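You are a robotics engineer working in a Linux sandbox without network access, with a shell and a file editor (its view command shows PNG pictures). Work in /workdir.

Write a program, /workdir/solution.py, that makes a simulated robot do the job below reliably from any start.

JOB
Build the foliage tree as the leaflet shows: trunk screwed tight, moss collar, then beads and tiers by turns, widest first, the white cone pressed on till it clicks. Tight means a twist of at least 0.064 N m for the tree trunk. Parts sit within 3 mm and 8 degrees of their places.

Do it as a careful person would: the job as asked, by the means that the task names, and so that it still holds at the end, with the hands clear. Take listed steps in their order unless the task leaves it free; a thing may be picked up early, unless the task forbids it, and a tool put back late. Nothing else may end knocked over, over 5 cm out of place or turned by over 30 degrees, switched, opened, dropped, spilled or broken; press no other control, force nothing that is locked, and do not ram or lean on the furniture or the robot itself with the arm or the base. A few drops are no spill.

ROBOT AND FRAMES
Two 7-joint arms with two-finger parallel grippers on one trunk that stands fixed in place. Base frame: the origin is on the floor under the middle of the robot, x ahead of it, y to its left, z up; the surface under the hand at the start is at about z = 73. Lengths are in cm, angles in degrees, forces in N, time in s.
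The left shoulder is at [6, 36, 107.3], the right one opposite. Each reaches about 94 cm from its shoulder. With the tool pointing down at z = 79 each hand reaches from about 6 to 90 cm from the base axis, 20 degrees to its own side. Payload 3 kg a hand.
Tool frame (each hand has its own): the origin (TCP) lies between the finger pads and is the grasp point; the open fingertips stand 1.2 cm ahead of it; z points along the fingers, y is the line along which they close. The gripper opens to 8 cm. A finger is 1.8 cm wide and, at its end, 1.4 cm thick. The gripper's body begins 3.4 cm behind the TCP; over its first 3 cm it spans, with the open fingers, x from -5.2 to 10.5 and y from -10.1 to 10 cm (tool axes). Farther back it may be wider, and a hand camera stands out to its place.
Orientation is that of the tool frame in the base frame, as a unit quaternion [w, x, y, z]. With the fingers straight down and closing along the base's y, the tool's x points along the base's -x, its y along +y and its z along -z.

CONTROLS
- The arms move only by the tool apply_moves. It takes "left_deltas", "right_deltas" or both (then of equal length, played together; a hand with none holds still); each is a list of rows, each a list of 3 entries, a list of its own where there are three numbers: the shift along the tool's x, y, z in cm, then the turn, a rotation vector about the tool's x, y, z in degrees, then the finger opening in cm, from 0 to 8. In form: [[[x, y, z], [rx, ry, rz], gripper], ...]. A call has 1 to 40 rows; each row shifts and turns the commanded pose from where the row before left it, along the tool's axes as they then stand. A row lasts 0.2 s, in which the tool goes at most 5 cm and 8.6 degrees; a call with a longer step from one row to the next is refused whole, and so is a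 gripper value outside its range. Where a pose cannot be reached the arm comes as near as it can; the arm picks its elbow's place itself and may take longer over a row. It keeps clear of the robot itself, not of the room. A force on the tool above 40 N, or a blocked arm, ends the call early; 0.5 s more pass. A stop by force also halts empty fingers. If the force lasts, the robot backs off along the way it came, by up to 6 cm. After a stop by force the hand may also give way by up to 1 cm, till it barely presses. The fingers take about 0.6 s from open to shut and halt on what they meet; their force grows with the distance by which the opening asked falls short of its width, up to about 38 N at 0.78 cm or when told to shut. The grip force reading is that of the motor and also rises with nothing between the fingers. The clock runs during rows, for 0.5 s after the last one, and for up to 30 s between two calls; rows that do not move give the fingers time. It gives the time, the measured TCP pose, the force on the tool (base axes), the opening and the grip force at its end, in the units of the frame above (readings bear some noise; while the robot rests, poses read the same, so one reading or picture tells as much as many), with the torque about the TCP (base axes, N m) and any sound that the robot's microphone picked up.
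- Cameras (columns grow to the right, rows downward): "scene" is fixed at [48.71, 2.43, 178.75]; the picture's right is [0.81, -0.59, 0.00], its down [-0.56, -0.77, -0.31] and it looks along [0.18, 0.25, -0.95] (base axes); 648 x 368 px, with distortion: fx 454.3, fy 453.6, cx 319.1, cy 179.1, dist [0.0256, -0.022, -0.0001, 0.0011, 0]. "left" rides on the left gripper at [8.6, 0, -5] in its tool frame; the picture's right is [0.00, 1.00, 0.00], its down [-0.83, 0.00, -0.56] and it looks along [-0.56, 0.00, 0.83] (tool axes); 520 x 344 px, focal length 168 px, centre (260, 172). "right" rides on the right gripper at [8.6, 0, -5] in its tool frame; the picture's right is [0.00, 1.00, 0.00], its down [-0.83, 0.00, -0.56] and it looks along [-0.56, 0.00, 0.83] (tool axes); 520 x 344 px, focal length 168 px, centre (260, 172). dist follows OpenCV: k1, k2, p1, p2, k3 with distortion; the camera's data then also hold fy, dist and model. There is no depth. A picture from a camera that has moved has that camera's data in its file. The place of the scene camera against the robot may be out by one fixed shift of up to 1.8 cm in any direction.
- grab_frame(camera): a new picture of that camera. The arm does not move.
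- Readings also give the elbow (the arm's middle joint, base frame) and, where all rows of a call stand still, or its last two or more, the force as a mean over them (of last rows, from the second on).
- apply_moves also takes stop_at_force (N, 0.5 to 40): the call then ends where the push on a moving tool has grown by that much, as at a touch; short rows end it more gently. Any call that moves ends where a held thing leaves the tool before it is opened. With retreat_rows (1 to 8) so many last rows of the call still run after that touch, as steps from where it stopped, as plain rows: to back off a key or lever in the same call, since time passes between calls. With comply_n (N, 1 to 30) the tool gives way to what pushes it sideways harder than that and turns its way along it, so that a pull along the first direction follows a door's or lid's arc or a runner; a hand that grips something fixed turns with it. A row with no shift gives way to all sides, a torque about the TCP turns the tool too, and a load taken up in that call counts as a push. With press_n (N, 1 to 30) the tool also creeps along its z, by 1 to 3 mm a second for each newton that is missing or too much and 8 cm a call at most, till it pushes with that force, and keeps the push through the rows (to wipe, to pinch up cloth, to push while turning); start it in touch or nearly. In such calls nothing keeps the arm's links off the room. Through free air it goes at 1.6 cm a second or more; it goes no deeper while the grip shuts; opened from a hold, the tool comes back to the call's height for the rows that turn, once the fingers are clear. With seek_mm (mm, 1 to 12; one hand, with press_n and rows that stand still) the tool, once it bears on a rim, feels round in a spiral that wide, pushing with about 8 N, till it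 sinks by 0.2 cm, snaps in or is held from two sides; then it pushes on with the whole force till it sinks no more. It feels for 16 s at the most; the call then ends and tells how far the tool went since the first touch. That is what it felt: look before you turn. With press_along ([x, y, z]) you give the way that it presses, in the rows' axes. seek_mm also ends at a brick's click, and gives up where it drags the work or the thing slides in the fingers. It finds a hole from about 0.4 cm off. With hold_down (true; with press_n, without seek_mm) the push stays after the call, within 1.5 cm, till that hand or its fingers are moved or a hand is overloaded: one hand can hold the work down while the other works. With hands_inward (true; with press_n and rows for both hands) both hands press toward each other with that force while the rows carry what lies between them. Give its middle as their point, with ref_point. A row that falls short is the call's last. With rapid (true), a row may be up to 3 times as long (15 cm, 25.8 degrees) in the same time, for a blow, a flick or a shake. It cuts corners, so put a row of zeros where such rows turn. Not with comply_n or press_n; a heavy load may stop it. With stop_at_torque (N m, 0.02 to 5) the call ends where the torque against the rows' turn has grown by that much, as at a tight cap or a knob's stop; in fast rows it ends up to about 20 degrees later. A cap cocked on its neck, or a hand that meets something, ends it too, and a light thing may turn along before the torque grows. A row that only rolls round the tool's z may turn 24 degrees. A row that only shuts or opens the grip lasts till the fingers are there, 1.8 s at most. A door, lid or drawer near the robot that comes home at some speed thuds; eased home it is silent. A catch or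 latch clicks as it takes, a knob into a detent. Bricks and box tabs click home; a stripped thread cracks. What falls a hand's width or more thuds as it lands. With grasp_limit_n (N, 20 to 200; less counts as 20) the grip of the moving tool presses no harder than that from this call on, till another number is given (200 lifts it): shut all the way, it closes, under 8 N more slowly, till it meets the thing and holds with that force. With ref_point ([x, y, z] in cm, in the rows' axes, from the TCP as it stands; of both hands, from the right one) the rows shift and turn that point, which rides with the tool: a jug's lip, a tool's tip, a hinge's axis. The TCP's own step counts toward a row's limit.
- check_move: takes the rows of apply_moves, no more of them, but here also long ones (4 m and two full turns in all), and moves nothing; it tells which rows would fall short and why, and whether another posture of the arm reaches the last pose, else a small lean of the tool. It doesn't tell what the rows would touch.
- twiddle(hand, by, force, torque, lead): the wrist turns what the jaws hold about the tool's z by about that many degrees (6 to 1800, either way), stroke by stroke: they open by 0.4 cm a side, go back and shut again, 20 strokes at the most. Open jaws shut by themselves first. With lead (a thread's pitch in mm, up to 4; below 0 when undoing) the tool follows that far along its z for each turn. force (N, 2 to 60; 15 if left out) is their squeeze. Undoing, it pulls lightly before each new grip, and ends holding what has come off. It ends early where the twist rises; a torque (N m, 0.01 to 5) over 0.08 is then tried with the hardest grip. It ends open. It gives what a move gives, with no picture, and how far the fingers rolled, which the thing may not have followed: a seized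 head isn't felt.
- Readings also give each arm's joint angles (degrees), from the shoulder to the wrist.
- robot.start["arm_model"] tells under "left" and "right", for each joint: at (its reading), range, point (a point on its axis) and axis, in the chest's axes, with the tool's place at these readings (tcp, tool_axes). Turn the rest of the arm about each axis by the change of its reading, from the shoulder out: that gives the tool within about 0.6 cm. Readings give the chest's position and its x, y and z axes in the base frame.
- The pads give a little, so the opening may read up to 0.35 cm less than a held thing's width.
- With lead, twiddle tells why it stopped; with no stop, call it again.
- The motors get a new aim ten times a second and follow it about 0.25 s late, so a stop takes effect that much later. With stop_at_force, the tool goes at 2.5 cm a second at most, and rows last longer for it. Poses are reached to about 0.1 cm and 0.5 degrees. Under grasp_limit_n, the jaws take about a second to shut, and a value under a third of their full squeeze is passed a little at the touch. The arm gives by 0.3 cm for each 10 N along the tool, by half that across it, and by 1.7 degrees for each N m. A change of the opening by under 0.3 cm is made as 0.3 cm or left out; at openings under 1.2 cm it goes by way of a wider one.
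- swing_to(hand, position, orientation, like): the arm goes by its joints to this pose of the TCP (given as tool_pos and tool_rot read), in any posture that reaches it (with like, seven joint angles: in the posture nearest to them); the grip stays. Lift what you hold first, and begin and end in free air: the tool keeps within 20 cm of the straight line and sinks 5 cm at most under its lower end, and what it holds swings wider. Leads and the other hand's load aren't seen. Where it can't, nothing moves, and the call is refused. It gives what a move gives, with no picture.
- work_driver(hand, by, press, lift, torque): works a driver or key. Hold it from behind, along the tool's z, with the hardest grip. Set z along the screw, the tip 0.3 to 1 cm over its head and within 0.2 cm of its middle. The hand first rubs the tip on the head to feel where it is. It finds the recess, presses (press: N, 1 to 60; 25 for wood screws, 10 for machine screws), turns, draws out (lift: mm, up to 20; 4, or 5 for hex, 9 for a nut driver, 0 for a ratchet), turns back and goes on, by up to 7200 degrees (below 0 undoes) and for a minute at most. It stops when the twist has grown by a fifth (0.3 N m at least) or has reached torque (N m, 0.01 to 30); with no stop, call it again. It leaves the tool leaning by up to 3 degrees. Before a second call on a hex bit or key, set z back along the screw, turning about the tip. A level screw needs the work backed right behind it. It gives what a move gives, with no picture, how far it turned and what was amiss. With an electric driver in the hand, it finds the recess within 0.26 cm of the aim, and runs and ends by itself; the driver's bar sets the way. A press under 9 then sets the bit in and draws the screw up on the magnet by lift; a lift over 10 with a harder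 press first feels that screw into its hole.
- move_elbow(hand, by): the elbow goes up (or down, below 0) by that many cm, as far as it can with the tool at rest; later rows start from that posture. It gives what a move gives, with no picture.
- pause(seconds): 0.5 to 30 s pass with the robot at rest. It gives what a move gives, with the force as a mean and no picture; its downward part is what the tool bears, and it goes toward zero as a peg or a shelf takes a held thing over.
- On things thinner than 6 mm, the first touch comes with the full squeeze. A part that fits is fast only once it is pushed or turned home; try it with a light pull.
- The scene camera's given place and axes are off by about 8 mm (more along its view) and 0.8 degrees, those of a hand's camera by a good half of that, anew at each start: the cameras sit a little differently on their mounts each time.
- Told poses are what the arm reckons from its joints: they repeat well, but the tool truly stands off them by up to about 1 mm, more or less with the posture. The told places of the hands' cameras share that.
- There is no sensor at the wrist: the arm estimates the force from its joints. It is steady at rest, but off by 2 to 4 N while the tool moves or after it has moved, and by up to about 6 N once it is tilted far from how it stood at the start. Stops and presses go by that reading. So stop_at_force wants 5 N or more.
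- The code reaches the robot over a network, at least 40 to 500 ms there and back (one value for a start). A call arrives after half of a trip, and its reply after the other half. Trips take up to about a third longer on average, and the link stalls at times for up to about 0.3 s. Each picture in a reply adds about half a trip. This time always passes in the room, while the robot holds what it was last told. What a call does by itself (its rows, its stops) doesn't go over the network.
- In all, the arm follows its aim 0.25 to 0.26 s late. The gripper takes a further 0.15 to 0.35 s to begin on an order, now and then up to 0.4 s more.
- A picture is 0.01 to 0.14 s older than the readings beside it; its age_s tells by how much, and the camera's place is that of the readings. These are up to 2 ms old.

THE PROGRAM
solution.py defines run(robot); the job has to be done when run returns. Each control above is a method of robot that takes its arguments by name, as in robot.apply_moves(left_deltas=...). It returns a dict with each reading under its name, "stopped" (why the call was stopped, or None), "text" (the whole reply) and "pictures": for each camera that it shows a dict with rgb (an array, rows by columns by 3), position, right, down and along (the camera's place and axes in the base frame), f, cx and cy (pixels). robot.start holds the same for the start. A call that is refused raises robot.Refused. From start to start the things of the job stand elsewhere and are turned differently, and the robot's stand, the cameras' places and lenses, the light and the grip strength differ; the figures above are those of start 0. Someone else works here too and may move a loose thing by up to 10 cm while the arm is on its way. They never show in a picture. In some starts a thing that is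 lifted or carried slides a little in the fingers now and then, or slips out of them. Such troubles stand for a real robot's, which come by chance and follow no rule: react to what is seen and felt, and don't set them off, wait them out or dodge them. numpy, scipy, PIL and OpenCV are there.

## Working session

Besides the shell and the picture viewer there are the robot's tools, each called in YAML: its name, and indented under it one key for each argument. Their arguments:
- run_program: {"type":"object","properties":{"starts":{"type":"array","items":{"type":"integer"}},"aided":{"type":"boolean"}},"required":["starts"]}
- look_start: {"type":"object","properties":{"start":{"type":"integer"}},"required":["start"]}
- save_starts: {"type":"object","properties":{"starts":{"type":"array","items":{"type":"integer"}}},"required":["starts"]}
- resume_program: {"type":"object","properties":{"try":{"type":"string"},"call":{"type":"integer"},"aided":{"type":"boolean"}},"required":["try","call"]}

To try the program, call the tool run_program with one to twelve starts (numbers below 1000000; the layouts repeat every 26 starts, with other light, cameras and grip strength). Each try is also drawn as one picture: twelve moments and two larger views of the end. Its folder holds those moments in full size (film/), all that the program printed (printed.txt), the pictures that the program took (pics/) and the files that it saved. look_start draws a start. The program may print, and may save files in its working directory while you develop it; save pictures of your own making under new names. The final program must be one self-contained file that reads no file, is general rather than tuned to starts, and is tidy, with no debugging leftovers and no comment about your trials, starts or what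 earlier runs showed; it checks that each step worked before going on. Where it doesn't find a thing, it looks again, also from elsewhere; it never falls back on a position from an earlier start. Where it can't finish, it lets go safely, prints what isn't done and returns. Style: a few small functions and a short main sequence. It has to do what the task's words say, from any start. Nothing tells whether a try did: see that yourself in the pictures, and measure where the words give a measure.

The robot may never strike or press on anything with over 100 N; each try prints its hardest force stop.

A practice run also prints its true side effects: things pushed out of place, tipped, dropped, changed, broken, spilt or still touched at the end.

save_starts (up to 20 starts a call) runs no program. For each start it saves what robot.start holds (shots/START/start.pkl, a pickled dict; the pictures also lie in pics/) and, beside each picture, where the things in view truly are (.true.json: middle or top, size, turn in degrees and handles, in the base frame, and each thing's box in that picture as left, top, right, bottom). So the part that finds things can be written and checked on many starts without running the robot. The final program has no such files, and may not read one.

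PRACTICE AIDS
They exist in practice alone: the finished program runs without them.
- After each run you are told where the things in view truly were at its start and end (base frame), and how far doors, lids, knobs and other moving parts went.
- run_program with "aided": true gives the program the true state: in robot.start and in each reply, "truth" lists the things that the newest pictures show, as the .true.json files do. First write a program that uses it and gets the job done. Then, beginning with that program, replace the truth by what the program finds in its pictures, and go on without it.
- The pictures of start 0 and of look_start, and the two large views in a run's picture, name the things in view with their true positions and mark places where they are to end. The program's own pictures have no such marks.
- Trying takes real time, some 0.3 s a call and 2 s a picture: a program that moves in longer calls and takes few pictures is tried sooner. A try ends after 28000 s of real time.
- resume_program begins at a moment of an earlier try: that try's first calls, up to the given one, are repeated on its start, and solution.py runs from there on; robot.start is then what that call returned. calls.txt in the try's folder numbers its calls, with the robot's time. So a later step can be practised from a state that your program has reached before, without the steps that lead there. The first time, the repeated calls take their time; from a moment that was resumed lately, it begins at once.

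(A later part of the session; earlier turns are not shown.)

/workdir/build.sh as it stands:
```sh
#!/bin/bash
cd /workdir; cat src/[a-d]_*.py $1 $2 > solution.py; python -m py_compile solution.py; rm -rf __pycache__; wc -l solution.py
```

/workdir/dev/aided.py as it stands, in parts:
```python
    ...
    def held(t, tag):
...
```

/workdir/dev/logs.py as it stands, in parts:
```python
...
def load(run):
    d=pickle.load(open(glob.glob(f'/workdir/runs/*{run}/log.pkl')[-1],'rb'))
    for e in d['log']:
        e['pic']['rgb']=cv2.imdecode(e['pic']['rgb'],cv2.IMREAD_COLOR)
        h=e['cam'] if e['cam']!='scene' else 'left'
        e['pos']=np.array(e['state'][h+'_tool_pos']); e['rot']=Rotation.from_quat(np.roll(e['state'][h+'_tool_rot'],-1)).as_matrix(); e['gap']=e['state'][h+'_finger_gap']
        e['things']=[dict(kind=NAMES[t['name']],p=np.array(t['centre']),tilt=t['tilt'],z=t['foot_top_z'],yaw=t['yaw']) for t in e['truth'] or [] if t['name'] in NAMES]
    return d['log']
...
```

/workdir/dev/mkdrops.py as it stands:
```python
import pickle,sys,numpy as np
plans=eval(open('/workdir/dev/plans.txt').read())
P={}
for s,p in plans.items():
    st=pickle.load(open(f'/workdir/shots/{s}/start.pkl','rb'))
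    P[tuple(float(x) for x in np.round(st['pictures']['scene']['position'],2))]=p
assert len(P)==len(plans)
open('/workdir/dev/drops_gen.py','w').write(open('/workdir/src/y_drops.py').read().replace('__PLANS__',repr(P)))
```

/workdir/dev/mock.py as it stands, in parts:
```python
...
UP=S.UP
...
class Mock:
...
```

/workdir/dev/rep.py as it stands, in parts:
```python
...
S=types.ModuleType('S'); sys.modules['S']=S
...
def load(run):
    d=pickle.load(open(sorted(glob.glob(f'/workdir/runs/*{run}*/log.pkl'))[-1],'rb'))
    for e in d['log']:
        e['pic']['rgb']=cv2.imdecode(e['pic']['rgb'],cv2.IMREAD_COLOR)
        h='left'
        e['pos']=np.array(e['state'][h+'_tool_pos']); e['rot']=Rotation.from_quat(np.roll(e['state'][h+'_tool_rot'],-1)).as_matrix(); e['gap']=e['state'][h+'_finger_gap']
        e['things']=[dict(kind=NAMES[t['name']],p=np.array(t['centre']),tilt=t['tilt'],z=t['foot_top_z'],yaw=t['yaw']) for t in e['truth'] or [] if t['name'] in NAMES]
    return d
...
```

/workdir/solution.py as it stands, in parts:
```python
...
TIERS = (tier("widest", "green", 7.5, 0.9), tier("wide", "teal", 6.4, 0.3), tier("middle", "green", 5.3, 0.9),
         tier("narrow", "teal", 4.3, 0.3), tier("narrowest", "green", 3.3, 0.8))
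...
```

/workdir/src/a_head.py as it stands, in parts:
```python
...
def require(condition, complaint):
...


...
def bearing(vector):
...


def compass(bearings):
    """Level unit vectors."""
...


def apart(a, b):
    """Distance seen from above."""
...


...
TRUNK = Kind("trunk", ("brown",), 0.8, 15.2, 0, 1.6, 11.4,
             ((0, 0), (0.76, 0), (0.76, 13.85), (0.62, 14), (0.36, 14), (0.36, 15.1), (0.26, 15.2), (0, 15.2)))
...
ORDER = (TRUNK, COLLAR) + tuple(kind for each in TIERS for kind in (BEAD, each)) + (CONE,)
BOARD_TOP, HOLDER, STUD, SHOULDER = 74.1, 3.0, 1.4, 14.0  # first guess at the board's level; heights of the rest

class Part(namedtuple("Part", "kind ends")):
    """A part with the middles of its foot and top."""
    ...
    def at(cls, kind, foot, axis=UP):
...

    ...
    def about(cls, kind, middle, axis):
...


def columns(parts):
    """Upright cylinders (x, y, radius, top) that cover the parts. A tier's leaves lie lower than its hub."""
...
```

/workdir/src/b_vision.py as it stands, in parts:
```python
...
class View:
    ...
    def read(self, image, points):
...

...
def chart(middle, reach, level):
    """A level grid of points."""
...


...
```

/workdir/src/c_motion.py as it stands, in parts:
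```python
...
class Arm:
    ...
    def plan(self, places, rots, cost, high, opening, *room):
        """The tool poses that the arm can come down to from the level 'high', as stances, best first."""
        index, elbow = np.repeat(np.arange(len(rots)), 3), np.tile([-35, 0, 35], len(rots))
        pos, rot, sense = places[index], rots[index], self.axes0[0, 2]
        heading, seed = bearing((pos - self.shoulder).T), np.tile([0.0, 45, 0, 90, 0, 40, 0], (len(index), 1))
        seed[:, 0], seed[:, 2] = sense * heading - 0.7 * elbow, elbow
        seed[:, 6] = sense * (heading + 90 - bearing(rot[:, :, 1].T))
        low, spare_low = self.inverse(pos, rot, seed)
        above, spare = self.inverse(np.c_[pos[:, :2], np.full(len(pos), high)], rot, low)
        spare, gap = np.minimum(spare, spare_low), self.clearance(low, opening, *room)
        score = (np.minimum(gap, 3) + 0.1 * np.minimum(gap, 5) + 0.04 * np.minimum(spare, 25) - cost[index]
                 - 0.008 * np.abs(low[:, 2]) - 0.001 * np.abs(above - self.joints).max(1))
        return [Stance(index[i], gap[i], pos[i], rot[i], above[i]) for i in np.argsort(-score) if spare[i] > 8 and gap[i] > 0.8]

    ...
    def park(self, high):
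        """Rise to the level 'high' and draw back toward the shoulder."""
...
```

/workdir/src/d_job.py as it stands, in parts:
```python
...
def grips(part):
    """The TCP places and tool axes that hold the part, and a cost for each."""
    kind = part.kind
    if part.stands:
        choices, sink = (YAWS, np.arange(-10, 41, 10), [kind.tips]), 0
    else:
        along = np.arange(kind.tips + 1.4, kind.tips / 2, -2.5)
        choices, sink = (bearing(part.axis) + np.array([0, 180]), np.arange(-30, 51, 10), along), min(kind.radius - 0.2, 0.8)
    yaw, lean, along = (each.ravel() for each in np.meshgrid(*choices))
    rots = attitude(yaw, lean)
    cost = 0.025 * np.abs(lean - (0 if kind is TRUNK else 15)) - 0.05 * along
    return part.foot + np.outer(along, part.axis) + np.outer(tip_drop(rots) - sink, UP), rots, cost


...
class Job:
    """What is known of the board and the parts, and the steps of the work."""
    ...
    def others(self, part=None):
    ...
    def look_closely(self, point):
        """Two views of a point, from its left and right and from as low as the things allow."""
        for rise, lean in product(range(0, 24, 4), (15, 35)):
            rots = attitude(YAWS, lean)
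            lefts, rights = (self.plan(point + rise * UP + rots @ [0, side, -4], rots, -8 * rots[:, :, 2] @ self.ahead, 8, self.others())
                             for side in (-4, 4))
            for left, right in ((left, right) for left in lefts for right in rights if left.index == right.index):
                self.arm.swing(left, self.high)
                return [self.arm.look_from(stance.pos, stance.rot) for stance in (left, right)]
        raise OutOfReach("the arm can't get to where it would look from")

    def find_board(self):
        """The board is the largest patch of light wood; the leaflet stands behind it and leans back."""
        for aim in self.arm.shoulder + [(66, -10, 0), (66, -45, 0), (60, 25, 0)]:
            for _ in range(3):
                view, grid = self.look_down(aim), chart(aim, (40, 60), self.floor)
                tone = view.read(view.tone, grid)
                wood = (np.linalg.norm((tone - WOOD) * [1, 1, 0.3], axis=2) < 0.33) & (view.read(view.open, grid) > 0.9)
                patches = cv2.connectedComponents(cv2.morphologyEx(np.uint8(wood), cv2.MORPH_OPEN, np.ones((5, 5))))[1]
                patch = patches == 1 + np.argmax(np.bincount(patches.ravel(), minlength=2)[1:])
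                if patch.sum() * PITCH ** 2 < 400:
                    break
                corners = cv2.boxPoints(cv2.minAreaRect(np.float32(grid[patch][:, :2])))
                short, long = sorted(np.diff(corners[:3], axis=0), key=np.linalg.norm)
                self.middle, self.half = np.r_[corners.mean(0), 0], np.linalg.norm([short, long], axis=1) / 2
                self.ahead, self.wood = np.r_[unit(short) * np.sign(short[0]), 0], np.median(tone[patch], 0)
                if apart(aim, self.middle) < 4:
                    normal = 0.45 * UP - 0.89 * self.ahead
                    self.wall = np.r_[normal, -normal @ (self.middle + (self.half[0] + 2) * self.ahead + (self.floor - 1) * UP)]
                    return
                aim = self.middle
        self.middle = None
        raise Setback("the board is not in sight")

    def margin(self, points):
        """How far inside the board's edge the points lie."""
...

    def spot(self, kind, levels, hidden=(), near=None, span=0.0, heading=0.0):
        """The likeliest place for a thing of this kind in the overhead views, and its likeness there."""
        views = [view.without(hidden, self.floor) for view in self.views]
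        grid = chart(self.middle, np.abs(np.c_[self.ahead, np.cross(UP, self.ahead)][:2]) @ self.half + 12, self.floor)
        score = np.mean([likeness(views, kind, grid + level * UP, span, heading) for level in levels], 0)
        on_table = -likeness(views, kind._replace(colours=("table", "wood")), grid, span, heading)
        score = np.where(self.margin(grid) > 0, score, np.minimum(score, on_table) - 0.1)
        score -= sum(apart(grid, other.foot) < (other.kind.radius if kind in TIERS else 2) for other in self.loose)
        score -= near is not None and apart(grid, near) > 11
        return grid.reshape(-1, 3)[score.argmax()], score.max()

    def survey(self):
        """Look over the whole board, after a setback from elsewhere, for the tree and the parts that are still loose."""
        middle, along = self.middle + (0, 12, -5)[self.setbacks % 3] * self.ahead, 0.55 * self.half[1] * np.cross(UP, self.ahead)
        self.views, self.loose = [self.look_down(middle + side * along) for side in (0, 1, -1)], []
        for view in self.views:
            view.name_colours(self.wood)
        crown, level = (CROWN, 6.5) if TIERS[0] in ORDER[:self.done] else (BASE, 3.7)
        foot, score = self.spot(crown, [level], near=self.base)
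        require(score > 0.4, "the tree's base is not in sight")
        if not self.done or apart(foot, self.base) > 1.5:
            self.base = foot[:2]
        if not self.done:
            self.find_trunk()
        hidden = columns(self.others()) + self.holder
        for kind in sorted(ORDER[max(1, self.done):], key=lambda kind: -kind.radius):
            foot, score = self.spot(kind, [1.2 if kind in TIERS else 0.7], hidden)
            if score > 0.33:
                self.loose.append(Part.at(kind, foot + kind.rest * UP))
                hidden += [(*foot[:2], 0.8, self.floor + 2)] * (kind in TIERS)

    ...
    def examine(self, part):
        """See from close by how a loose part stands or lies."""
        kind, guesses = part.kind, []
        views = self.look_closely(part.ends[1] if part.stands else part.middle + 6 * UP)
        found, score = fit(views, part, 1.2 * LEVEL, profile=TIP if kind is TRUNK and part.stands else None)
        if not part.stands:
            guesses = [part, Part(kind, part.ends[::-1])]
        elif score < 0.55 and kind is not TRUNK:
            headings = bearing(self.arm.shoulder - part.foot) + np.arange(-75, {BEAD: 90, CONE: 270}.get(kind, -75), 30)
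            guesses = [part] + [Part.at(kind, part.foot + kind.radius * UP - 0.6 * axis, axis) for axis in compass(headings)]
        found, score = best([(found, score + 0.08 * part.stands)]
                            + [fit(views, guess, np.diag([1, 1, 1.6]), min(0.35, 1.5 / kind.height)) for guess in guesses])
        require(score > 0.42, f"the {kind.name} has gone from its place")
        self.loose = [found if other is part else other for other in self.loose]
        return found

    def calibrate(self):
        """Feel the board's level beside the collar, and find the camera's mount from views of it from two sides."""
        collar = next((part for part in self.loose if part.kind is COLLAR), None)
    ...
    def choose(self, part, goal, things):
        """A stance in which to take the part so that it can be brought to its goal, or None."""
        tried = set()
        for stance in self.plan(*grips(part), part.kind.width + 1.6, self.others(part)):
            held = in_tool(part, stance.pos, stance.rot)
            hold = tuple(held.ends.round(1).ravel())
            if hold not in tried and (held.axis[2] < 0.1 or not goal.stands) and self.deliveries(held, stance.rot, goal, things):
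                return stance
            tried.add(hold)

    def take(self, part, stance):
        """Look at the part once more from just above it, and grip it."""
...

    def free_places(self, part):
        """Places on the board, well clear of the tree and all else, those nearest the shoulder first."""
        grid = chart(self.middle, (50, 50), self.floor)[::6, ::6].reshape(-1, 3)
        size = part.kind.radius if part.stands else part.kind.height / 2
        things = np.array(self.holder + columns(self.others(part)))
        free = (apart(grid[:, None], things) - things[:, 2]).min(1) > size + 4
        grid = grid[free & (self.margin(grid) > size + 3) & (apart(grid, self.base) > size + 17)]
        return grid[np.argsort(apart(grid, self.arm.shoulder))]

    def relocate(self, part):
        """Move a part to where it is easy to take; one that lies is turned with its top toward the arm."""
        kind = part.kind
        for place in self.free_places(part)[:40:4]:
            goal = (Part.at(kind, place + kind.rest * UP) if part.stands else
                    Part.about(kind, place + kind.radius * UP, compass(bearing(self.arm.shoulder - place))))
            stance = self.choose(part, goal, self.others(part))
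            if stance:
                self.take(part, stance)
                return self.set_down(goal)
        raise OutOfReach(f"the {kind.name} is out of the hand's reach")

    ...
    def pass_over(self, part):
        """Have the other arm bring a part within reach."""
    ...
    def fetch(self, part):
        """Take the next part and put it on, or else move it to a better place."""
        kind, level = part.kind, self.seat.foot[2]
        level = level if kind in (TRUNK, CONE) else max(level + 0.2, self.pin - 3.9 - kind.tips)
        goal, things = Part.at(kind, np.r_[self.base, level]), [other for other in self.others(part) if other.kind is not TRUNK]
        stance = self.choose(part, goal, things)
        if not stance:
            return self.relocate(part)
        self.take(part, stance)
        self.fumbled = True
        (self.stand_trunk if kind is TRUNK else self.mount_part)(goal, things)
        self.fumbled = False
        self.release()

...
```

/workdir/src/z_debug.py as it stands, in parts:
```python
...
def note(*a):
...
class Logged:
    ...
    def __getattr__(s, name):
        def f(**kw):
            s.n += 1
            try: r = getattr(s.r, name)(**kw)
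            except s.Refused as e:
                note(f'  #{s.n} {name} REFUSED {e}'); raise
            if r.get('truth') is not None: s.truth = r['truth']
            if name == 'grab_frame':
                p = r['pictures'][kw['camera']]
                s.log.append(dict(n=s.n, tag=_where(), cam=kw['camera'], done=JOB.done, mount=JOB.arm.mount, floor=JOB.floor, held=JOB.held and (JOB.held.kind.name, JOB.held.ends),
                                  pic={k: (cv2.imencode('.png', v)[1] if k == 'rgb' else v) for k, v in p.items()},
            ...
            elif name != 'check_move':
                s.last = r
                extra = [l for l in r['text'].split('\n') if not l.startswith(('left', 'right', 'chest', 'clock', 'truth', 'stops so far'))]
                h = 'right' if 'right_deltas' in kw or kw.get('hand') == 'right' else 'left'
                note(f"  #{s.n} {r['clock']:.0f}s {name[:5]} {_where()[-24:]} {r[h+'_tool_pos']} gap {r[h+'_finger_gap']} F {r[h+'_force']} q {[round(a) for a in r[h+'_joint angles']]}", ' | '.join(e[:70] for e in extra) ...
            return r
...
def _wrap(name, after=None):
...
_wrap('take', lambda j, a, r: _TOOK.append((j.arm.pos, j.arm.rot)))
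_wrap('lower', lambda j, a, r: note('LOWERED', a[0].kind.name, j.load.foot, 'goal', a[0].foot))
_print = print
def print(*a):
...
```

```bash
cd /workdir; python - <<'E'
def sub(f,a,b):
    s=open(f).read(); assert s.count(a)==1,(f,a,s.count(a)); open(f,'w').write(s.replace(a,b))
D='src/d_job.py'
sub(D,'np.arange(kind.tips + 1.4, kind.tips / 2, -2.5)','np.arange(kind.tips + 1.4, kind.tips / 3, -1.5)')
sub(D,"if hold not in tried and (held.axis[2] < 0.1 or not goal.stands) and self.deliveries","if hold not in tried and self.deliveries")
sub(D,'''        require(score > 0.42, f"the {kind.name} has gone from its place")
        self.loose = [found if other is part else other for other in self.loose]
        return found
''','''        require(score > 0.42, f"the {kind.name} has gone from its place")
        flat = self.resting(kind, found.middle, UP if found.stands else compass(bearing(found.axis)))
        found = flat if np.abs(flat.ends - found.ends)[:, 2].max() < 0.7 else found
        self.loose = [found if other is part else other for other in self.loose]
        return found
''')
sub(D,'''    def spot(self, kind''','''    def resting(self, kind, place, axis=UP):
        """A part that stands or lies on the board, or on the table beside it."""
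        level = self.floor - BOARD * (self.margin(place) < 0) + (kind.rest + kind.height / 2 if axis[2] else kind.radius)
        return Part.about(kind, np.r_[place[:2], level], axis)

    def spot(self, kind''')
sub(D,'self.loose.append(Part.at(kind, foot + kind.rest * UP))','self.loose.append(self.resting(kind, foot))')
sub(D,'''        """Move a part to where it is easy to take; one that lies is turned with its top toward the arm."""
        kind = part.kind
        for place in self.free_places(part)[:40:4]:
            goal = (Part.at(kind, place + kind.rest * UP) if part.stands else
                    Part.about(kind, place + kind.radius * UP, compass(bearing(self.arm.shoulder - place))))
''','''        """Move a part to where it is easy to take. A lying trunk is stood up, a smaller part turned toward the arm."""
        kind = part.kind
        for place in self.free_places(part)[:40:4]:
            goal = self.resting(kind, place, UP if part.stands or kind is TRUNK else compass(bearing(self.arm.shoulder - place)))
''')
sub(D,'size = part.kind.radius if part.stands else part.kind.height / 2','size = part.kind.radius + (not part.stands)')
sub(D,'''        stance = self.choose(part, goal, things)
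        if not stance:''','''        stance = (part.stands or kind is not TRUNK) and self.choose(part, goal, things)
        if not stance:''')
sub('src/a_head.py',"BOARD_TOP, HOLDER, STUD, SHOULDER = 74.1, 3.0, 1.4, 14.0  # first guess at the board's level; heights of the rest",
"TABLE = 73.0\nBOARD, HOLDER, STUD, SHOULDER = 1.1, 3.0, 1.4, 14.0  # heights; the last is where the trunk narrows to a pin")
sub(D,'BOARD_TOP','TABLE + BOARD')
sub('src/c_motion.py','gap[i] > 0.8]','gap[i] > 0.4]')
sub(D,'for right in rights if left.index == right.index):','for right in rights if left.index == right.index and min(left.room, right.room) > 1.5):')
sub('src/z_debug.py',"_wrap('lower',","_wrap('change_hands', lambda j, a, r: note('HANDS', j.arm.side))\n_wrap('lower',")
sub('src/z_debug.py',"h = 'right' if 'right_deltas' in kw or kw.get('hand') == 'right' else 'left'","h = 'right' if 'right_deltas' in kw or kw.get('hand') == 'right' or name == 'pause' and JOB.arm.side == 'right' else 'left'")
sub('dev/rep.py',"h='left'","h=e['cam']")
E
cd dev; (timeout 550 python mock.py t 2>&1 | tail -22 | cut -c1-200) & (timeout 550 python mock.py drops 2>&1 | tail -22 | sed 's/^/D /'| cut -c1-200); wait
```

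```text
D Setback: left the tool
D Setback: the trunk is not in sight
D Setback: left the tool
D Setback: the trunk is not in sight
D Setback: the wide tier is out of the hand's reach
D Setback: the wide tier is out of the hand's reach
D Setback: the bead finds no footing
D examined bead [66.64 58.57 75.4 ] [-0.63  0.78  0.  ]
D Setback: the bead finds no footing
D Setback: the bead finds no footing
D examined bead [66.53 59.73 75.4 ] [ 0.06 -1.    0.  ]
D examined white cone [63.98 -4.74 75.15] [0.94 0.35 0.  ]
D The tree is built.
D 1024 ['moss collar', 'bead', 'widest tier', 'bead', 'bead', 'middle tier', 'bead', 'narrow tier', 'bead', 'narrowest tier', 'white cone'] True -99.0 94.0405843257904
Setback: the bead finds no footing
Setback: the bead finds no footing
examined bead [67.2  59.02 75.4 ] [-0.76  0.65  0.  ]
Setback: the bead finds no footing
examined bead [67.21 59.   75.4 ] [-0.72  0.69  0.  ]
Setback: the bead finds no footing
examined bead [67.46 59.11 75.4 ] [-0.79  0.62  0.  ]
Setback: the bead finds no footing
examined bead [67.51 59.3  75.4 ] [-0.57  0.82  0.  ]
Setback: the bead finds no footing
examined bead [67.57 59.14 75.4 ] [-0.53  0.85  0.  ]
Setback: the bead finds no footing
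examined bead [67.52 59.12 75.4 ] [-0.5   0.86  0.  ]
Setback: the bead finds no footing
examined bead [67.72 59.16 75.4 ] [-0.64  0.77  0.  ]
Setback: the bead finds no footing
examined bead [67.53 60.32 75.4 ] [-0.1 -1.   0. ]
Setback: the bead finds no footing
examined bead [67.67 60.3  75.4 ] [-0.11 -0.99  0.  ]
examined white cone [63.95 -4.72 75.15] [0.94 0.33 0.  ]
The tree is built.
1730 ['moss collar', 'bead', 'widest tier', 'bead', 'bead', 'middle tier', 'bead', 'narrow tier', 'bead', 'narrowest tier', 'white cone'] True -99.0 139.90660452842712
```

```bash
cd /workdir/dev; cat > m4.py <<'E'
from mock import *
import traceback
m=Mock(); m.parts[10]=S.Part.at(S.TIERS[1],np.array([85.5,-7,74.4]))
j=S.Job(m); j.idle.park(j.high); print(m.worst); j.find_board(); j.survey()
p=[p for p in j.loose if p.kind is S.TIERS[1]][0]; print(p.foot, len(j.free_places(p)))
try: j.fetch(j.examine(p))
except S.OutOfReach as e:
    print(e,m.worst)
    try: j.pass_over(p)
    except S.Setback as e: print(e)
print(m.worst,m.parts[10].foot)
E
python m4.py
```

```text
28.03260727776211
[85.26 -6.26 74.4 ] 0
the wide tier is out of the hand's reach 21.568967764802196
the wide tier is out of the hand's reach
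-14.158640558462025 [85.5 -7.  74.4]
```

```bash
cd /workdir; python - <<'E'
def sub(f,a,b):
    s=open(f).read(); assert s.count(a)==1,(f,a,s.count(a)); open(f,'w').write(s.replace(a,b))
D='src/d_job.py'
s=open(D).read()
i,j=s.index('    def free_places(self, part):'),s.index('    def relocate(self, part):')
s=s[:i]+'''    def free_places(self, part):
        """Places on the board that are clear of the tree and all else, those near the working arm first."""
        grid, size = chart(self.middle, (50, 50), self.floor)[::6, ::6].reshape(-1, 3), max(part.kind.radius, 4.3)
        things = np.array(self.holder + columns(self.others(part)))
        free = (apart(grid[:, None], things) - things[:, 2]).min(1) > size + 1
        grid = grid[free & (self.margin(grid) > 4.3) & (apart(grid, self.base) > 18.3)]
        return grid[np.argsort(apart(grid, self.home) + 0.3 * apart(grid, part.foot))]

'''+s[j:]
s=s.replace('self.arm.shoulder - place','self.home - place').replace('self.arm.shoulder - part.foot','self.home - part.foot').replace('for aim in self.arm.shoulder +','for aim in self.home +')
s=s.replace('''        self.floor, self.wall, self.ahead = TABLE + BOARD, ''','''        self.home, self.floor, self.wall, self.ahead = self.arm.shoulder, TABLE + BOARD, ''')
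s=s.replace('self.free_places(part)[:40:4]','self.free_places(part)[::3]')
open(D,'w').write(s)
E
cd dev; python m4.py; cd ..; python dev/mkdrops.py; ./build.sh src/z_debug.py dev/drops_gen.py
```

```text
28.03260727776211
[85.26 -6.26 74.4 ] 66
the wide tier is out of the hand's reach 21.568967764802196
-14.158640558462025 [65.12 -3.02 74.4 ]
1001 solution.py
```

```bash
cd /workdir && wc -l src/*.py solution.py && cat build.sh && cat src/a_head.py src/b_vision.py
```

```text
   100 src/a_head.py
   150 src/b_vision.py
   162 src/c_motion.py
   471 src/d_job.py
    25 src/y_drops.py
    93 src/z_debug.py
  1001 solution.py
  2002 total
#!/bin/bash
cd /workdir; cat src/[a-d]_*.py $1 $2 > solution.py; python -m py_compile solution.py; rm -rf __pycache__; wc -l solution.py
"""Builds the foliage tree with the left arm, guided by that hand's camera. Lengths in cm, angles in degrees."""
from collections import namedtuple
from copy import copy
from itertools import product

import cv2
import numpy as np
from scipy.optimize import least_squares
from scipy.spatial.transform import Rotation
from scipy.stats import qmc

UP = np.array([0.0, 0.0, 1.0])
LEVEL = np.eye(3)[:2]


class Setback(Exception):
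    """A step that went wrong; a fresh look at the board may mend it."""


class OutOfReach(Setback):
    """The arm has no posture for what is wanted."""


def require(condition, complaint):
    if not condition:
        raise Setback(complaint)


def unit(vector):
    return vector / np.linalg.norm(vector)


def bearing(vector):
    return np.degrees(np.arctan2(vector[1], vector[0]))


def compass(bearings):
    """Level unit vectors."""
    angles = np.radians(bearings)
    return np.stack([np.cos(angles), np.sin(angles), 0 * angles], -1)


def apart(a, b):
    """Distance seen from above."""
    return np.linalg.norm(a[..., :2] - b[..., :2], axis=-1)


# ------------------------------------------------------------------------------------------------------------ the kit

# All parts are round. rest: how high the foot (of a tier, its hub's) stands over the board; width: between the
# fingers; tips: the fingertips' level over the foot; profile: (radius, level) along the part's surface.
Kind = namedtuple("Kind", "name colours radius height rest width tips profile")


def drum(radius, height, bevel):
    return (0, 0), (radius - bevel, 0), (radius, bevel), (radius, height - bevel), (radius - bevel, height), (0, height)


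def tier(name, colour, radius, rest):
    return Kind(name + " tier", (colour,), radius, 1.4, rest, 3.0, 0.8, ((1.4, 1.35), (0.86, 1.35), (0.86, 0.4)))


BASE = Kind("base", ("grey", "lime", "brown"), 5.6, 4.0, 0, 11.2, 0, ((0, 0), (4.45, 0), (5.7, 3.5), (5.4, 4), (0, 4)))
TRUNK = Kind("trunk", ("brown",), 0.8, 15.2, 0, 1.6, 11.4,
             ((0, 0), (0.76, 0), (0.76, 13.85), (0.62, 14), (0.36, 14), (0.36, 15.1), (0.26, 15.2), (0, 15.2)))
TIP, FOOT = ((0.76, 11.5),) + TRUNK.profile[2:], ((0, 0), (0.66, 0), (0.76, 0.1), (0.76, 2))  # the trunk's ends
COLLAR = Kind("moss collar", ("lime",), 2.7, 1.0, 0, 5.4, 0.2, drum(2.7, 1.0, 0.17))
BEAD = Kind("bead", ("brown",), 1.3, 1.2, 0, 2.6, 0.2, drum(1.3, 1.2, 0.17))
TIERS = (tier("widest", "green", 7.5, 0.9), tier("wide", "teal", 6.4, 0.3), tier("middle", "green", 5.3, 0.9),
         tier("narrow", "teal", 4.3, 0.3), tier("narrowest", "green", 3.3, 0.8))
CROWN = TIERS[0]._replace(colours=("green", "teal", "brown"))
CONE = Kind("white cone", ("gold",), 1.05, 4.2, 0, 2.1, 0.2, ((0, 0), (0.9, 0), (1, 0.1), (1, 3.3), (0.6, 4.1), (0, 4.2)))
ORDER = (TRUNK, COLLAR) + tuple(kind for each in TIERS for kind in (BEAD, each)) + (CONE,)
TABLE = 73.0
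BOARD, HOLDER, STUD, SHOULDER = 1.1, 3.0, 1.4, 14.0  # heights; the last is where the trunk narrows to a pin


class Part(namedtuple("Part", "kind ends")):
    """A part with the middles of its foot and top."""

    foot = property(lambda self: self.ends[0])
    middle = property(lambda self: self.ends.mean(0))
    axis = property(lambda self: unit(self.ends[1] - self.ends[0]))
    stands = property(lambda self: self.axis[2] > 0.7)

    @classmethod
    def at(cls, kind, foot, axis=UP):
        return cls(kind, foot + np.outer([0, kind.height], axis))

    @classmethod
    def about(cls, kind, middle, axis):
        return cls.at(kind, middle - kind.height / 2 * axis, axis)


def columns(parts):
    """Upright cylinders (x, y, radius, top) that cover the parts. A tier's leaves lie lower than its hub."""
    return [(x, y, part.kind.radius, z - 0.6 * (part.kind in TIERS) + part.kind.radius * (not part.stands))
            for part in parts for x, y, z in np.linspace(*part.ends[::-1], 1 if part.stands else 8)]


# ------------------------------------------------------------------------------------------------------------- vision

# Tones (see View) less that of the board's wood.
COLOURS = {"wood": (0, 0, 0.02), "shade": (0.06, 0.05, -0.3), "table": (1.05, 0.49, -0.16), "lime": (1, -0.4, -0.03),
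           "green": (0.8, 0, -0.32), "teal": (1.5, 0.2, -0.12), "grey": (0.36, 0.22, -0.08),
           "brown": (-0.35, 0, -0.42), "gold": (-0.45, -0.5, -0.26)}
WOOD = np.array([-0.36, -0.28, 2.58])
PITCH = 0.25
SCATTER = np.r_[np.zeros((1, 5)), 2 * qmc.Halton(5, scramble=False).random(1500) - 1]


class View:
    """A picture of the hand camera, as tones (greenness, blueness, brightness), with the tool pose it was taken at."""

    def __init__(self, picture, pos, rot, mount):
        red, green, blue = np.log(cv2.GaussianBlur(picture["rgb"].astype(np.float32), (0, 0), 0.6) + 12).T
        self.tone = np.ascontiguousarray(np.array([3 * (green - red), blue - green, green / 2]).T)
        self.focal, self.centre = picture["f"], np.array([picture["cx"], picture["cy"]]) - 0.5
        self.pos, self.rot = pos, rot
        self.remount(mount)
        self.open = np.ones(self.tone.shape[:2], np.float32)
        self.open[int(self.project(pos + rot @ [1.3, 0, 1.6])[1]):] = 0  # the fingers

    def remount(self, mount):
        """Set the camera's place and turn (a rotation vector) in the tool frame."""
        self.eye, self.axes = self.pos + self.rot @ mount[:3], self.rot @ Rotation.from_rotvec(mount[3:]).as_matrix()

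    def project(self, points):
        seen = (points - self.eye) @ self.axes
        return (self.focal * seen[..., :2] / seen[..., 2:].clip(0.1) + self.centre).astype(np.float32)

    def read(self, image, points):
        return cv2.remap(image, self.project(points), None, cv2.INTER_LINEAR)

    def without(self, hidden, floor):
        """The same view, blind to the columns given."""
        view = copy(self)
        view.open = self.open.copy()
        for x, y, radius, top in hidden:
            rims = np.concatenate([[x, y, z] + (radius + 0.5) * compass(np.arange(0, 360, 24)) for z in (floor, top)])
            cv2.fillConvexPoly(view.open, cv2.convexHull(self.project(rims).astype(np.int32)), 0)
        return view

    def name_colours(self, wood):
        self.colour = np.argmin([np.sum((self.tone - wood - tone) ** 2, 2) for tone in COLOURS.values()], 0)

    def shows(self, colours):
        return np.isin(self.colour, [list(COLOURS).index(name) for name in colours]) * self.open


def chart(middle, reach, level):
    """A level grid of points."""
    x, y = np.meshgrid(*(np.arange(m - r, m + r, PITCH) for m, r in zip(middle[:2], reach)))
    return np.dstack([x, y, np.full_like(x, level)])


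def likeness(views, kind, grid, span=0.0, heading=0.0):
    """For each grid point: the share of the kind's colours on a disc (drawn out by span), less that around it."""
    radius = max(0.92 * kind.radius, 0.8)
    x, y = (chart((0, 0), [span + radius + 2] * 2, 0)[1:, 1:, :2] @ compass([heading, heading + 90])[:, :2].T).T
    out = np.hypot((np.abs(x) - span).clip(0), y).T - radius
    seen = sum(view.read(view.open, grid) for view in views)
    share = sum(view.read(view.shows(kind.colours), grid) for view in views) / np.maximum(seen, min(2, len(views)))
    inside, around = out < 0, (out > 0.3) & (out < 1.6)
    return cv2.filter2D(share, -1, inside / inside.sum() - around / around.sum())


def rim_colour(views, part, wood):
    """The colour that shows beside the trunk where the part should be."""
    radius, level, sides = (0.95, 0.6, np.arange(0, 51, 10)) if part.kind is CONE else (1.05, 0.9, np.arange(30, 81, 10))
    rims = (part.foot + level * UP + radius * compass(bearing(view.eye - part.foot) + np.array([sides, -sides])) for view in views)
    tone = np.median([view.read(view.tone, rim) for view, rim in zip(views, rims)], (0, 1, 2)) - wood
    return min(("grey", "lime", "green", "brown", "gold"), key=lambda name: np.linalg.norm(tone - COLOURS[name]))


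def strokes(part, eye):
    """The part's outline as seen from eye, in short strokes: offsets from its axis, levels (0 to 1) and weights."""
    height = (eye - part.foot) @ part.axis
    out = eye - part.foot - height * part.axis
    profile, along = np.array(part.kind.profile, float), np.linspace(0, 1, 7)
    rise = np.diff(profile, axis=0)
    # A band of the surface faces the eye where swing * cos(angle) + lift > 0.
    swing, lift = rise[:, 1] * np.linalg.norm(out), -rise[:, 0] * (height - profile[:-1, 1]) - rise[:, 1] * profile[:-1, 0]
    lines, weights = [], []
    for i, (radius, level) in enumerate(profile[:-1]):
        for angle in (np.arange(8 if i else 0)[:, None] + along) * np.pi / 4:
            before, after = swing[i - 1:i + 1, None] * np.cos(angle[1:] - np.pi / 48) + lift[i - 1:i + 1, None] > 0
            lines.append(np.broadcast_arrays(radius, level, angle))
            weights.append(((before | after) if part.kind in TIERS else (before ^ after)) * radius * np.pi / 4)
        pieces = int(1 + np.hypot(*rise[i]) / 2) if swing[i] > abs(lift[i]) else 0
        for share in (np.arange(pieces)[:, None] + along) / max(pieces, 1):
            for side in (-1, 1):
                lines.append([*(profile[i] + share[:, None] * rise[i]).T, np.full(7, side * np.arccos(-lift[i] / swing[i]))])
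                weights.append(np.full(6, np.hypot(*rise[i]) / pieces))
    shown = np.sum(weights, 1) > 0
    radius, level, angle = np.array(lines)[shown].transpose(1, 0, 2)[..., None]
    offsets = radius * (np.cos(angle) * unit(out) + np.sin(angle) * np.cross(part.axis, unit(out)))
    return offsets, level / part.kind.height, np.array(weights)[shown] / np.sum(weights)


def contrast(view, part, tries, gap):
    """How strongly the tone changes across the outline, with the part's ends at each of the tries."""
    offsets, levels, weights = strokes(part, view.eye)
    run = np.diff(view.project(part.foot + levels * (part.ends[1] - part.foot) + offsets), axis=1).reshape(-1, 2)
    across = np.float32(gap * run[:, ::-1] * [1, -1] / (np.linalg.norm(run, axis=1, keepdims=True) + 1e-6))
    offsets, levels = ((a[:, 1:] + a[:, :-1]).reshape(-1, a.shape[2]) / 2 for a in (offsets, levels))
    pixels = view.project(tries[:, :1] + levels * (tries[:, 1:] - tries[:, :1]) + offsets)
    one, other = (cv2.remap(view.tone, pixels + side * across, None, cv2.INTER_LINEAR, borderMode=cv2.BORDER_REPLICATE)
                  for side in (1, -1))
    step = (one - other).reshape(len(tries), *weights.shape, 3)
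    step *= weights[..., None] / np.sqrt(np.linalg.norm(step, axis=3, keepdims=True) + 1e-3)
    return np.linalg.norm(step.sum(2), axis=2).sum(1)


def fit(views, part, shifts=(), tilt=0.0, pivot=0.5, profile=None):
    """Shift and tilt (by up to that slope) the part till its outline lies on the views' edges. Returns it with a score."""
    kind, across = part.kind, np.linalg.svd([part.axis])[2][1:]
    ways = np.array([np.outer([1, 1], way) for way in shifts]
                    + [np.outer([-pivot, 1 - pivot], tilt * kind.height * way) for way in across if tilt])
    part = Part(kind._replace(profile=profile or kind.profile), part.ends)
    for spread, gap, count in ((1, 2.2, 300 * len(ways)), (0.3, 1.5, 400), (0.1, 1.5, 200), (0.03, 1.5, 200)):
        tries = part.ends + spread * np.tensordot(SCATTER[:count, :len(ways)], ways, 1)
        score = np.mean([contrast(view, part, tries, gap) for view in views], 0)
        part = Part(part.kind, tries[score.argmax()])
    return Part.about(kind, part.middle, part.axis), score.max()


def solve_mount(views, target, mount):
    """The camera's true mount, from views of one part whose level is known, and how far the views disagree."""
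    told = mount
    for reach in (1.2, 0.3, 0.15):
        seen = []
        for view in views:
            found, score = fit([view], target, [*(reach * LEVEL), reach / 2 * unit(view.eye - target.foot)])
            require(score > 0.4, f"the {target.kind.name} has gone from its place")
            seen.append((found.middle - view.eye) @ view.axes)

        def misfit(guess):
            for view in views:
                view.remount(guess[:6])
            due = np.array([(np.r_[guess[6:], target.middle[2]] - view.eye) @ view.axes for view in views])
            range_due, range_seen = (np.linalg.norm(points, axis=1, keepdims=True) for points in (due, seen))
            return np.r_[np.ravel(due / range_due - seen / range_seen) / 0.002, np.log(range_due / range_seen)[:, 0] / 0.01,
                         (guess[:6] - told) / np.repeat([0.5, 0.008], 3)]

        best = least_squares(misfit, np.r_[mount, target.foot[:2]], loss="soft_l1").x
        mount, target, worst = best[:6], Part.at(target.kind, np.r_[best[6:], target.foot[2]]), np.abs(misfit(best)).max()
    return mount, worst
```

```bash
cd /workdir && cat src/c_motion.py && cat dev/plans.txt && cat src/y_drops.py
```

```text
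# ------------------------------------------------------------------------------------------------------------- motion

# Balls that cover the arm. Forearm: along it from the wrist, sideways, radius. Hand: tool x, y, z, radius.
FOREARM = np.array([(0, 0, 5.6), (0, 4, 5.6), (0, 7.5, 5.6), (-5, 9.5, 3.5), (-9, 9, 3.5), (-13, 8.5, 3.5),
                    (-18, 5, 5), (-22, 0, 6), (-28, 0, 6), (-34, 0, 6)], float)
HAND = np.array([(0, 0, -24.5, 4.8), (0, 0, -20.7, 5), (0, 0, -16, 4.8), (0, 0, -13.5, 4.8), (0, 6.5, -13.5, 2.5),
                 (9.6, 0, -6.6, 2.2), (6, 0, -8.2, 1.5)]
                + [(0, y, z, r) for y in (-8, -5, -2, 2, 5, 8) for z, r in ((-5.7, 2.6), (-8, 3.2))])
YAWS = np.arange(-180, 180, 12.0)

# One of several tool poses offered: which, the room it leaves, the pose, and the joint angles high above it.
Stance = namedtuple("Stance", "index room pos rot posture")


def attitude(yaw, lean):
    """Tool axes for fingers down, the camera on the side yaw + 180, the hand leaning away from the camera's side."""
    angles = np.stack(np.broadcast_arrays(yaw, lean), -1)
    return Rotation.from_euler("ZY", angles, degrees=True).as_matrix() @ np.diag([-1.0, 1.0, -1.0])


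def tip_drop(rot):
    """How far the lowest edge of the fingertips lies under the TCP."""
    return 1.2 * np.abs(rot[..., 2, 2]) + 0.9 * np.abs(rot[..., 2, 0])


class Arm:
    """One arm: its readings, its kinematics and its moves in the base frame."""

    pos = property(lambda self: np.array(self.state[self.side + "_tool_pos"]))
    rot = property(lambda self: Rotation.from_quat(np.roll(self.state[self.side + "_tool_rot"], -1)).as_matrix())
    gap = property(lambda self: self.state[self.side + "_finger_gap"])
    joints = property(lambda self: np.array(self.state[self.side + "_joint angles"]))

    def __init__(self, robot, side):
        self.robot, self.side, self.state, self.opening, self.snapped = robot, side, robot.start, 8.0, False
        model, camera = robot.start["arm_model"][side], robot.start["pictures"][side]
        chest, axes = np.array(robot.start["chest position"]), np.array(robot.start["chest axes"])
        self.pivots, self.tcp0 = np.array(model["point"]) @ axes + chest, np.array(model["tcp"]) @ axes + chest
        self.axes0, self.rot0 = np.array(model["axis"]) @ axes, (np.array(model["tool_axes"]) @ axes).T
        self.joints0, self.limits = np.array(model["at"]), np.array(model["range"])
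        self.shoulder = self.pivots[1]
        turn = Rotation.from_matrix(self.rot.T @ np.transpose([camera[axis] for axis in ("right", "down", "along")]))
        self.mount = np.r_[(camera["position"] - self.pos) @ self.rot, turn.as_rotvec()]

    def forward(self, joints):
        """Joint pivots and axes, TCP and tool axes for many postures."""
        rot, shift, pivots, axes = np.tile(np.eye(3), (len(joints), 1, 1)), 0.0, [], []
        for pivot, axis, angle in zip(self.pivots, self.axes0, np.radians(joints - self.joints0).T):
            pivots.append(rot @ pivot + shift)
            axes.append(rot @ axis)
            rot = rot @ Rotation.from_rotvec(angle[:, None] * axis).as_matrix()
            shift = pivots[-1] - rot @ pivot
        return np.stack(pivots, 1), np.stack(axes, 1), rot @ self.tcp0 + shift, rot @ self.rot0

    def inverse(self, pos, rot, joints):
        """Postures near 'joints' for many poses, and how far each stays from the joint limits."""
        joints, mid = joints.copy(), self.limits[6].mean()
        for _ in range(16):
            pivots, axes, at, turned = self.forward(joints)
            miss = np.c_[(pos - at) / 20, Rotation.from_matrix(rot @ turned.swapaxes(1, 2)).as_rotvec()]
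            jac = np.concatenate([np.cross(axes, at[:, None] - pivots) / 20, axes], 2)
            step = (jac @ np.linalg.solve(jac.swapaxes(1, 2) @ jac + 0.002 * np.eye(6), miss[..., None]))[..., 0]
            joints += np.degrees(step / np.maximum(1, 2 * np.abs(step).max(1, keepdims=True)))
            joints[:, 3] = joints[:, 3].clip(30, 170)
            joints[:, 6] = (joints[:, 6] - mid + 180) % 360 - 180 + mid
        spare = np.minimum(joints - self.limits[:, 0], self.limits[:, 1] - joints).min(1)
        spare = np.minimum(spare, 1.5 * (joints[:, 3] - 33))
        return joints, np.where(np.linalg.norm(miss, axis=1) < 0.005, spare, -99)

    def clearance(self, joints, opening, things, floor, wall):
        """The least gap between the arm and the things (as columns), the floor and the wall (a plane)."""
        pivots, axes, pos, rot = self.forward(joints)
        along = axes[:, 4] * np.sign(np.sum(axes[:, 4] * (pivots[:, 4] - pivots[:, 3]), 1))[:, None]
        fingers = [(0, s * (opening / 2 + y), z, r) for s in (-1, 1) for y, z, r in ((0.7, 0, 1), (1.6, -2.2, 1.2))]
        hand, things = np.r_[HAND, fingers], np.array(things)
        balls = np.concatenate([pivots[:, None, 4] + FOREARM[:, :2] @ np.stack([along, -axes[:, 5]], 1),
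                                pos[:, None] + hand[:, :3] @ rot.swapaxes(1, 2)], 1)
        out, over = apart(balls[:, :, None], things) - things[:, 2], balls[:, :, None, 2] - things[:, 3]
        gap = (np.hypot(out.clip(0), over.clip(0)) + np.maximum(out, over).clip(None, 0)).min(2)
        gap[:, :-4] = np.minimum(gap[:, :-4], balls[:, :-4, 2] - floor + 1)
        gap = np.minimum(gap, balls @ wall[:3] + wall[3]) - np.r_[FOREARM[:, 2], hand[:, 3]]
        return np.minimum(gap[:, :-4].min(1), 1 + 3 * gap[:, -4:].min(1))  # the fingers need less room

    def plan(self, places, rots, cost, high, opening, *room):
        """The tool poses that the arm can come down to from the level 'high', as stances, best first."""
        index, elbow = np.repeat(np.arange(len(rots)), 3), np.tile([-35, 0, 35], len(rots))
        pos, rot, sense = places[index], rots[index], self.axes0[0, 2]
        heading, seed = bearing((pos - self.shoulder).T), np.tile([0.0, 45, 0, 90, 0, 40, 0], (len(index), 1))
        seed[:, 0], seed[:, 2] = sense * heading - 0.7 * elbow, elbow
        seed[:, 6] = sense * (heading + 90 - bearing(rot[:, :, 1].T))
        low, spare_low = self.inverse(pos, rot, seed)
        above, spare = self.inverse(np.c_[pos[:, :2], np.full(len(pos), high)], rot, low)
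        spare, gap = np.minimum(spare, spare_low), self.clearance(low, opening, *room)
        score = (np.minimum(gap, 3) + 0.1 * np.minimum(gap, 5) + 0.04 * np.minimum(spare, 25) - cost[index]
                 - 0.008 * np.abs(low[:, 2]) - 0.001 * np.abs(above - self.joints).max(1))
        return [Stance(index[i], gap[i], pos[i], rot[i], above[i]) for i in np.argsort(-score) if spare[i] > 8 and gap[i] > 0.4]

    def call(self, control, **arguments):
        """Use one of the robot's controls. Returns why it stopped, or None."""
        self.state = getattr(self.robot, control)(**arguments)
        self.snapped |= "snap" in self.state["text"]
        return self.state["stopped"]

    def rows(self, rows, **options):
        return self.call("apply_moves", **{self.side + "_deltas": rows}, **options)

    def move(self, pos, rot=None, step=3.5, **options):
        """Go straight to a pose, 'step' cm a row. Returns why it stopped short, or None."""
        start, shift = self.rot, pos - self.pos
        turn = Rotation.from_matrix(start.T @ (start if rot is None else rot)).as_rotvec()
        n = int(max(1, np.ceil(np.linalg.norm(shift) / step), np.ceil(np.degrees(np.linalg.norm(turn)) / 7)))
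        rows = [[((start @ Rotation.from_rotvec(turn * i / n).as_matrix()).T @ shift / n).tolist(),
                 np.degrees(turn / n).tolist(), float(self.opening)] for i in range(n)]
        return next(filter(None, (self.rows(rows[i:i + 40], **options) for i in range(0, n, 40))), None)

    def go(self, pos, rot=None):
        """A move among the things, which ends at any touch."""
        require(not self.move(pos, rot, stop_at_force=12), self.state["stopped"])

    def rise(self, level):
        require(self.pos[2] > level - 1 or not self.move(np.r_[self.pos[:2], level]), self.state["stopped"])

    def feel(self, drop, step=0.25, force=6):
        """Go down slowly till the hand or its load touches."""
        return self.move(self.pos - drop * UP, step=step, stop_at_force=force)

    def rest(self):
        self.call("pause", seconds=0.5)

    def settle(self, pos, rot, point=np.zeros(3)):
        """Bring a point of the tool to pos as exactly as the arm can."""
        for turn in (rot, None):
            self.go(pos - (self.rot if turn is None else turn) @ point, turn)
            self.rest()
            if apart(self.pos + self.rot @ point, pos) < 0.07:
                break

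    def swing(self, stance, high):
        """Rise to the level 'high' and go over to above the stance."""
        self.rise(high)
        stopped = self.call("swing_to", hand=self.side, position=[*stance.pos[:2].tolist(), float(high)], like=stance.posture.tolist(),
                            orientation=np.roll(Rotation.from_matrix(stance.rot).as_quat(), 1).tolist())
        require(not stopped, stopped)

    def park(self, high):
        """Rise to the level 'high' and draw back toward the shoulder."""
        self.move(np.r_[self.pos[:2], max(high, self.pos[2])])
        self.move(self.shoulder + [38, np.copysign(6, self.shoulder[1]), 1])

    def grip(self, opening):
        self.opening = min(opening, 8)
        self.rows([[[0, 0, 0], [0, 0, 0], float(self.opening)]])

    def look(self):
        self.rest()
        return View(self.robot.grab_frame(camera=self.side)["pictures"][self.side], self.pos, self.rot, self.mount)

    def look_from(self, pos, rot):
        self.go(pos, rot)
        return self.look()


{0:{'trunk':('up',0.3,0.9)},
 1:{'trunk':('down',0.1,0.8)},
 2:{'trunk':('down',0.1,0.8),'sbead':('up',0.5,1.0),'scone':('down',0.1,0.6)},
 3:{'collar':('down',0.1,0.9),'bead':('down',0.1,0.9),'tier':('down',0.1,0.9),'cone':('down',0.1,0.9)},
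 4:{'collar':('up',0.5,1),'bead':('up',0.5,1),'tier':('up',0.5,1),'cone':('up',0.5,1),'scone':('up',0.5,1)},
 5:{'sbead':('down',0.1,0.6),'scone':('up',0.5,1),'bead':('down',0.1,0.9),'cone':('down',0.1,0.9)},
}


# ---------------------------------------------------------------- development: drop things on purpose
_PLANS = __PLANS__
_move = Arm.move
_DROPPED = set()
def _scenario():
    return _PLANS.get(tuple(np.round(LOG.start['pictures']['scene']['position'], 2)))
def _drop_move(self, pos, rot=None, step=3.5, **options):
    plan = self.side == 'left' and JOB.held is not None and _scenario()
    if plan and self.gap > 1 and abs(pos[2] - self.pos[2]) > 4.6:
        where = _where(); key = (JOB.done, 'relocate' in where and JOB.held.kind.name)
        name = JOB.held.kind.name.split()[-1]; way = 'up' if pos[2] > self.pos[2] else 'down'
        rule = plan.get(('s' if key[1] else '') + name)
        if rule and rule[0] == way and key not in _DROPPED and 'carry' in where and 'recover' not in where:
            _DROPPED.add(key)
            rng = np.random.default_rng(LOG.n); share = rng.uniform(*rule[1:3])
            off = np.r_[rng.normal(0, rule[3], 2), 0] if len(rule) > 3 else 0
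            _move(self, self.pos + share * (pos - self.pos) + off, rot, step, **options)
            print('TEST DROP', JOB.held.kind.name, JOB.load.foot)
            self.grip(JOB.held.kind.width + 1.2); self.rest(); self.rest()
            _move(self, np.r_[self.pos[:2], JOB.high]); self.grip(0); self.state["stopped"] = "test drop"
            return 'test drop'
    return _move(self, pos, rot, step, **options)
Arm.move = _drop_move
```

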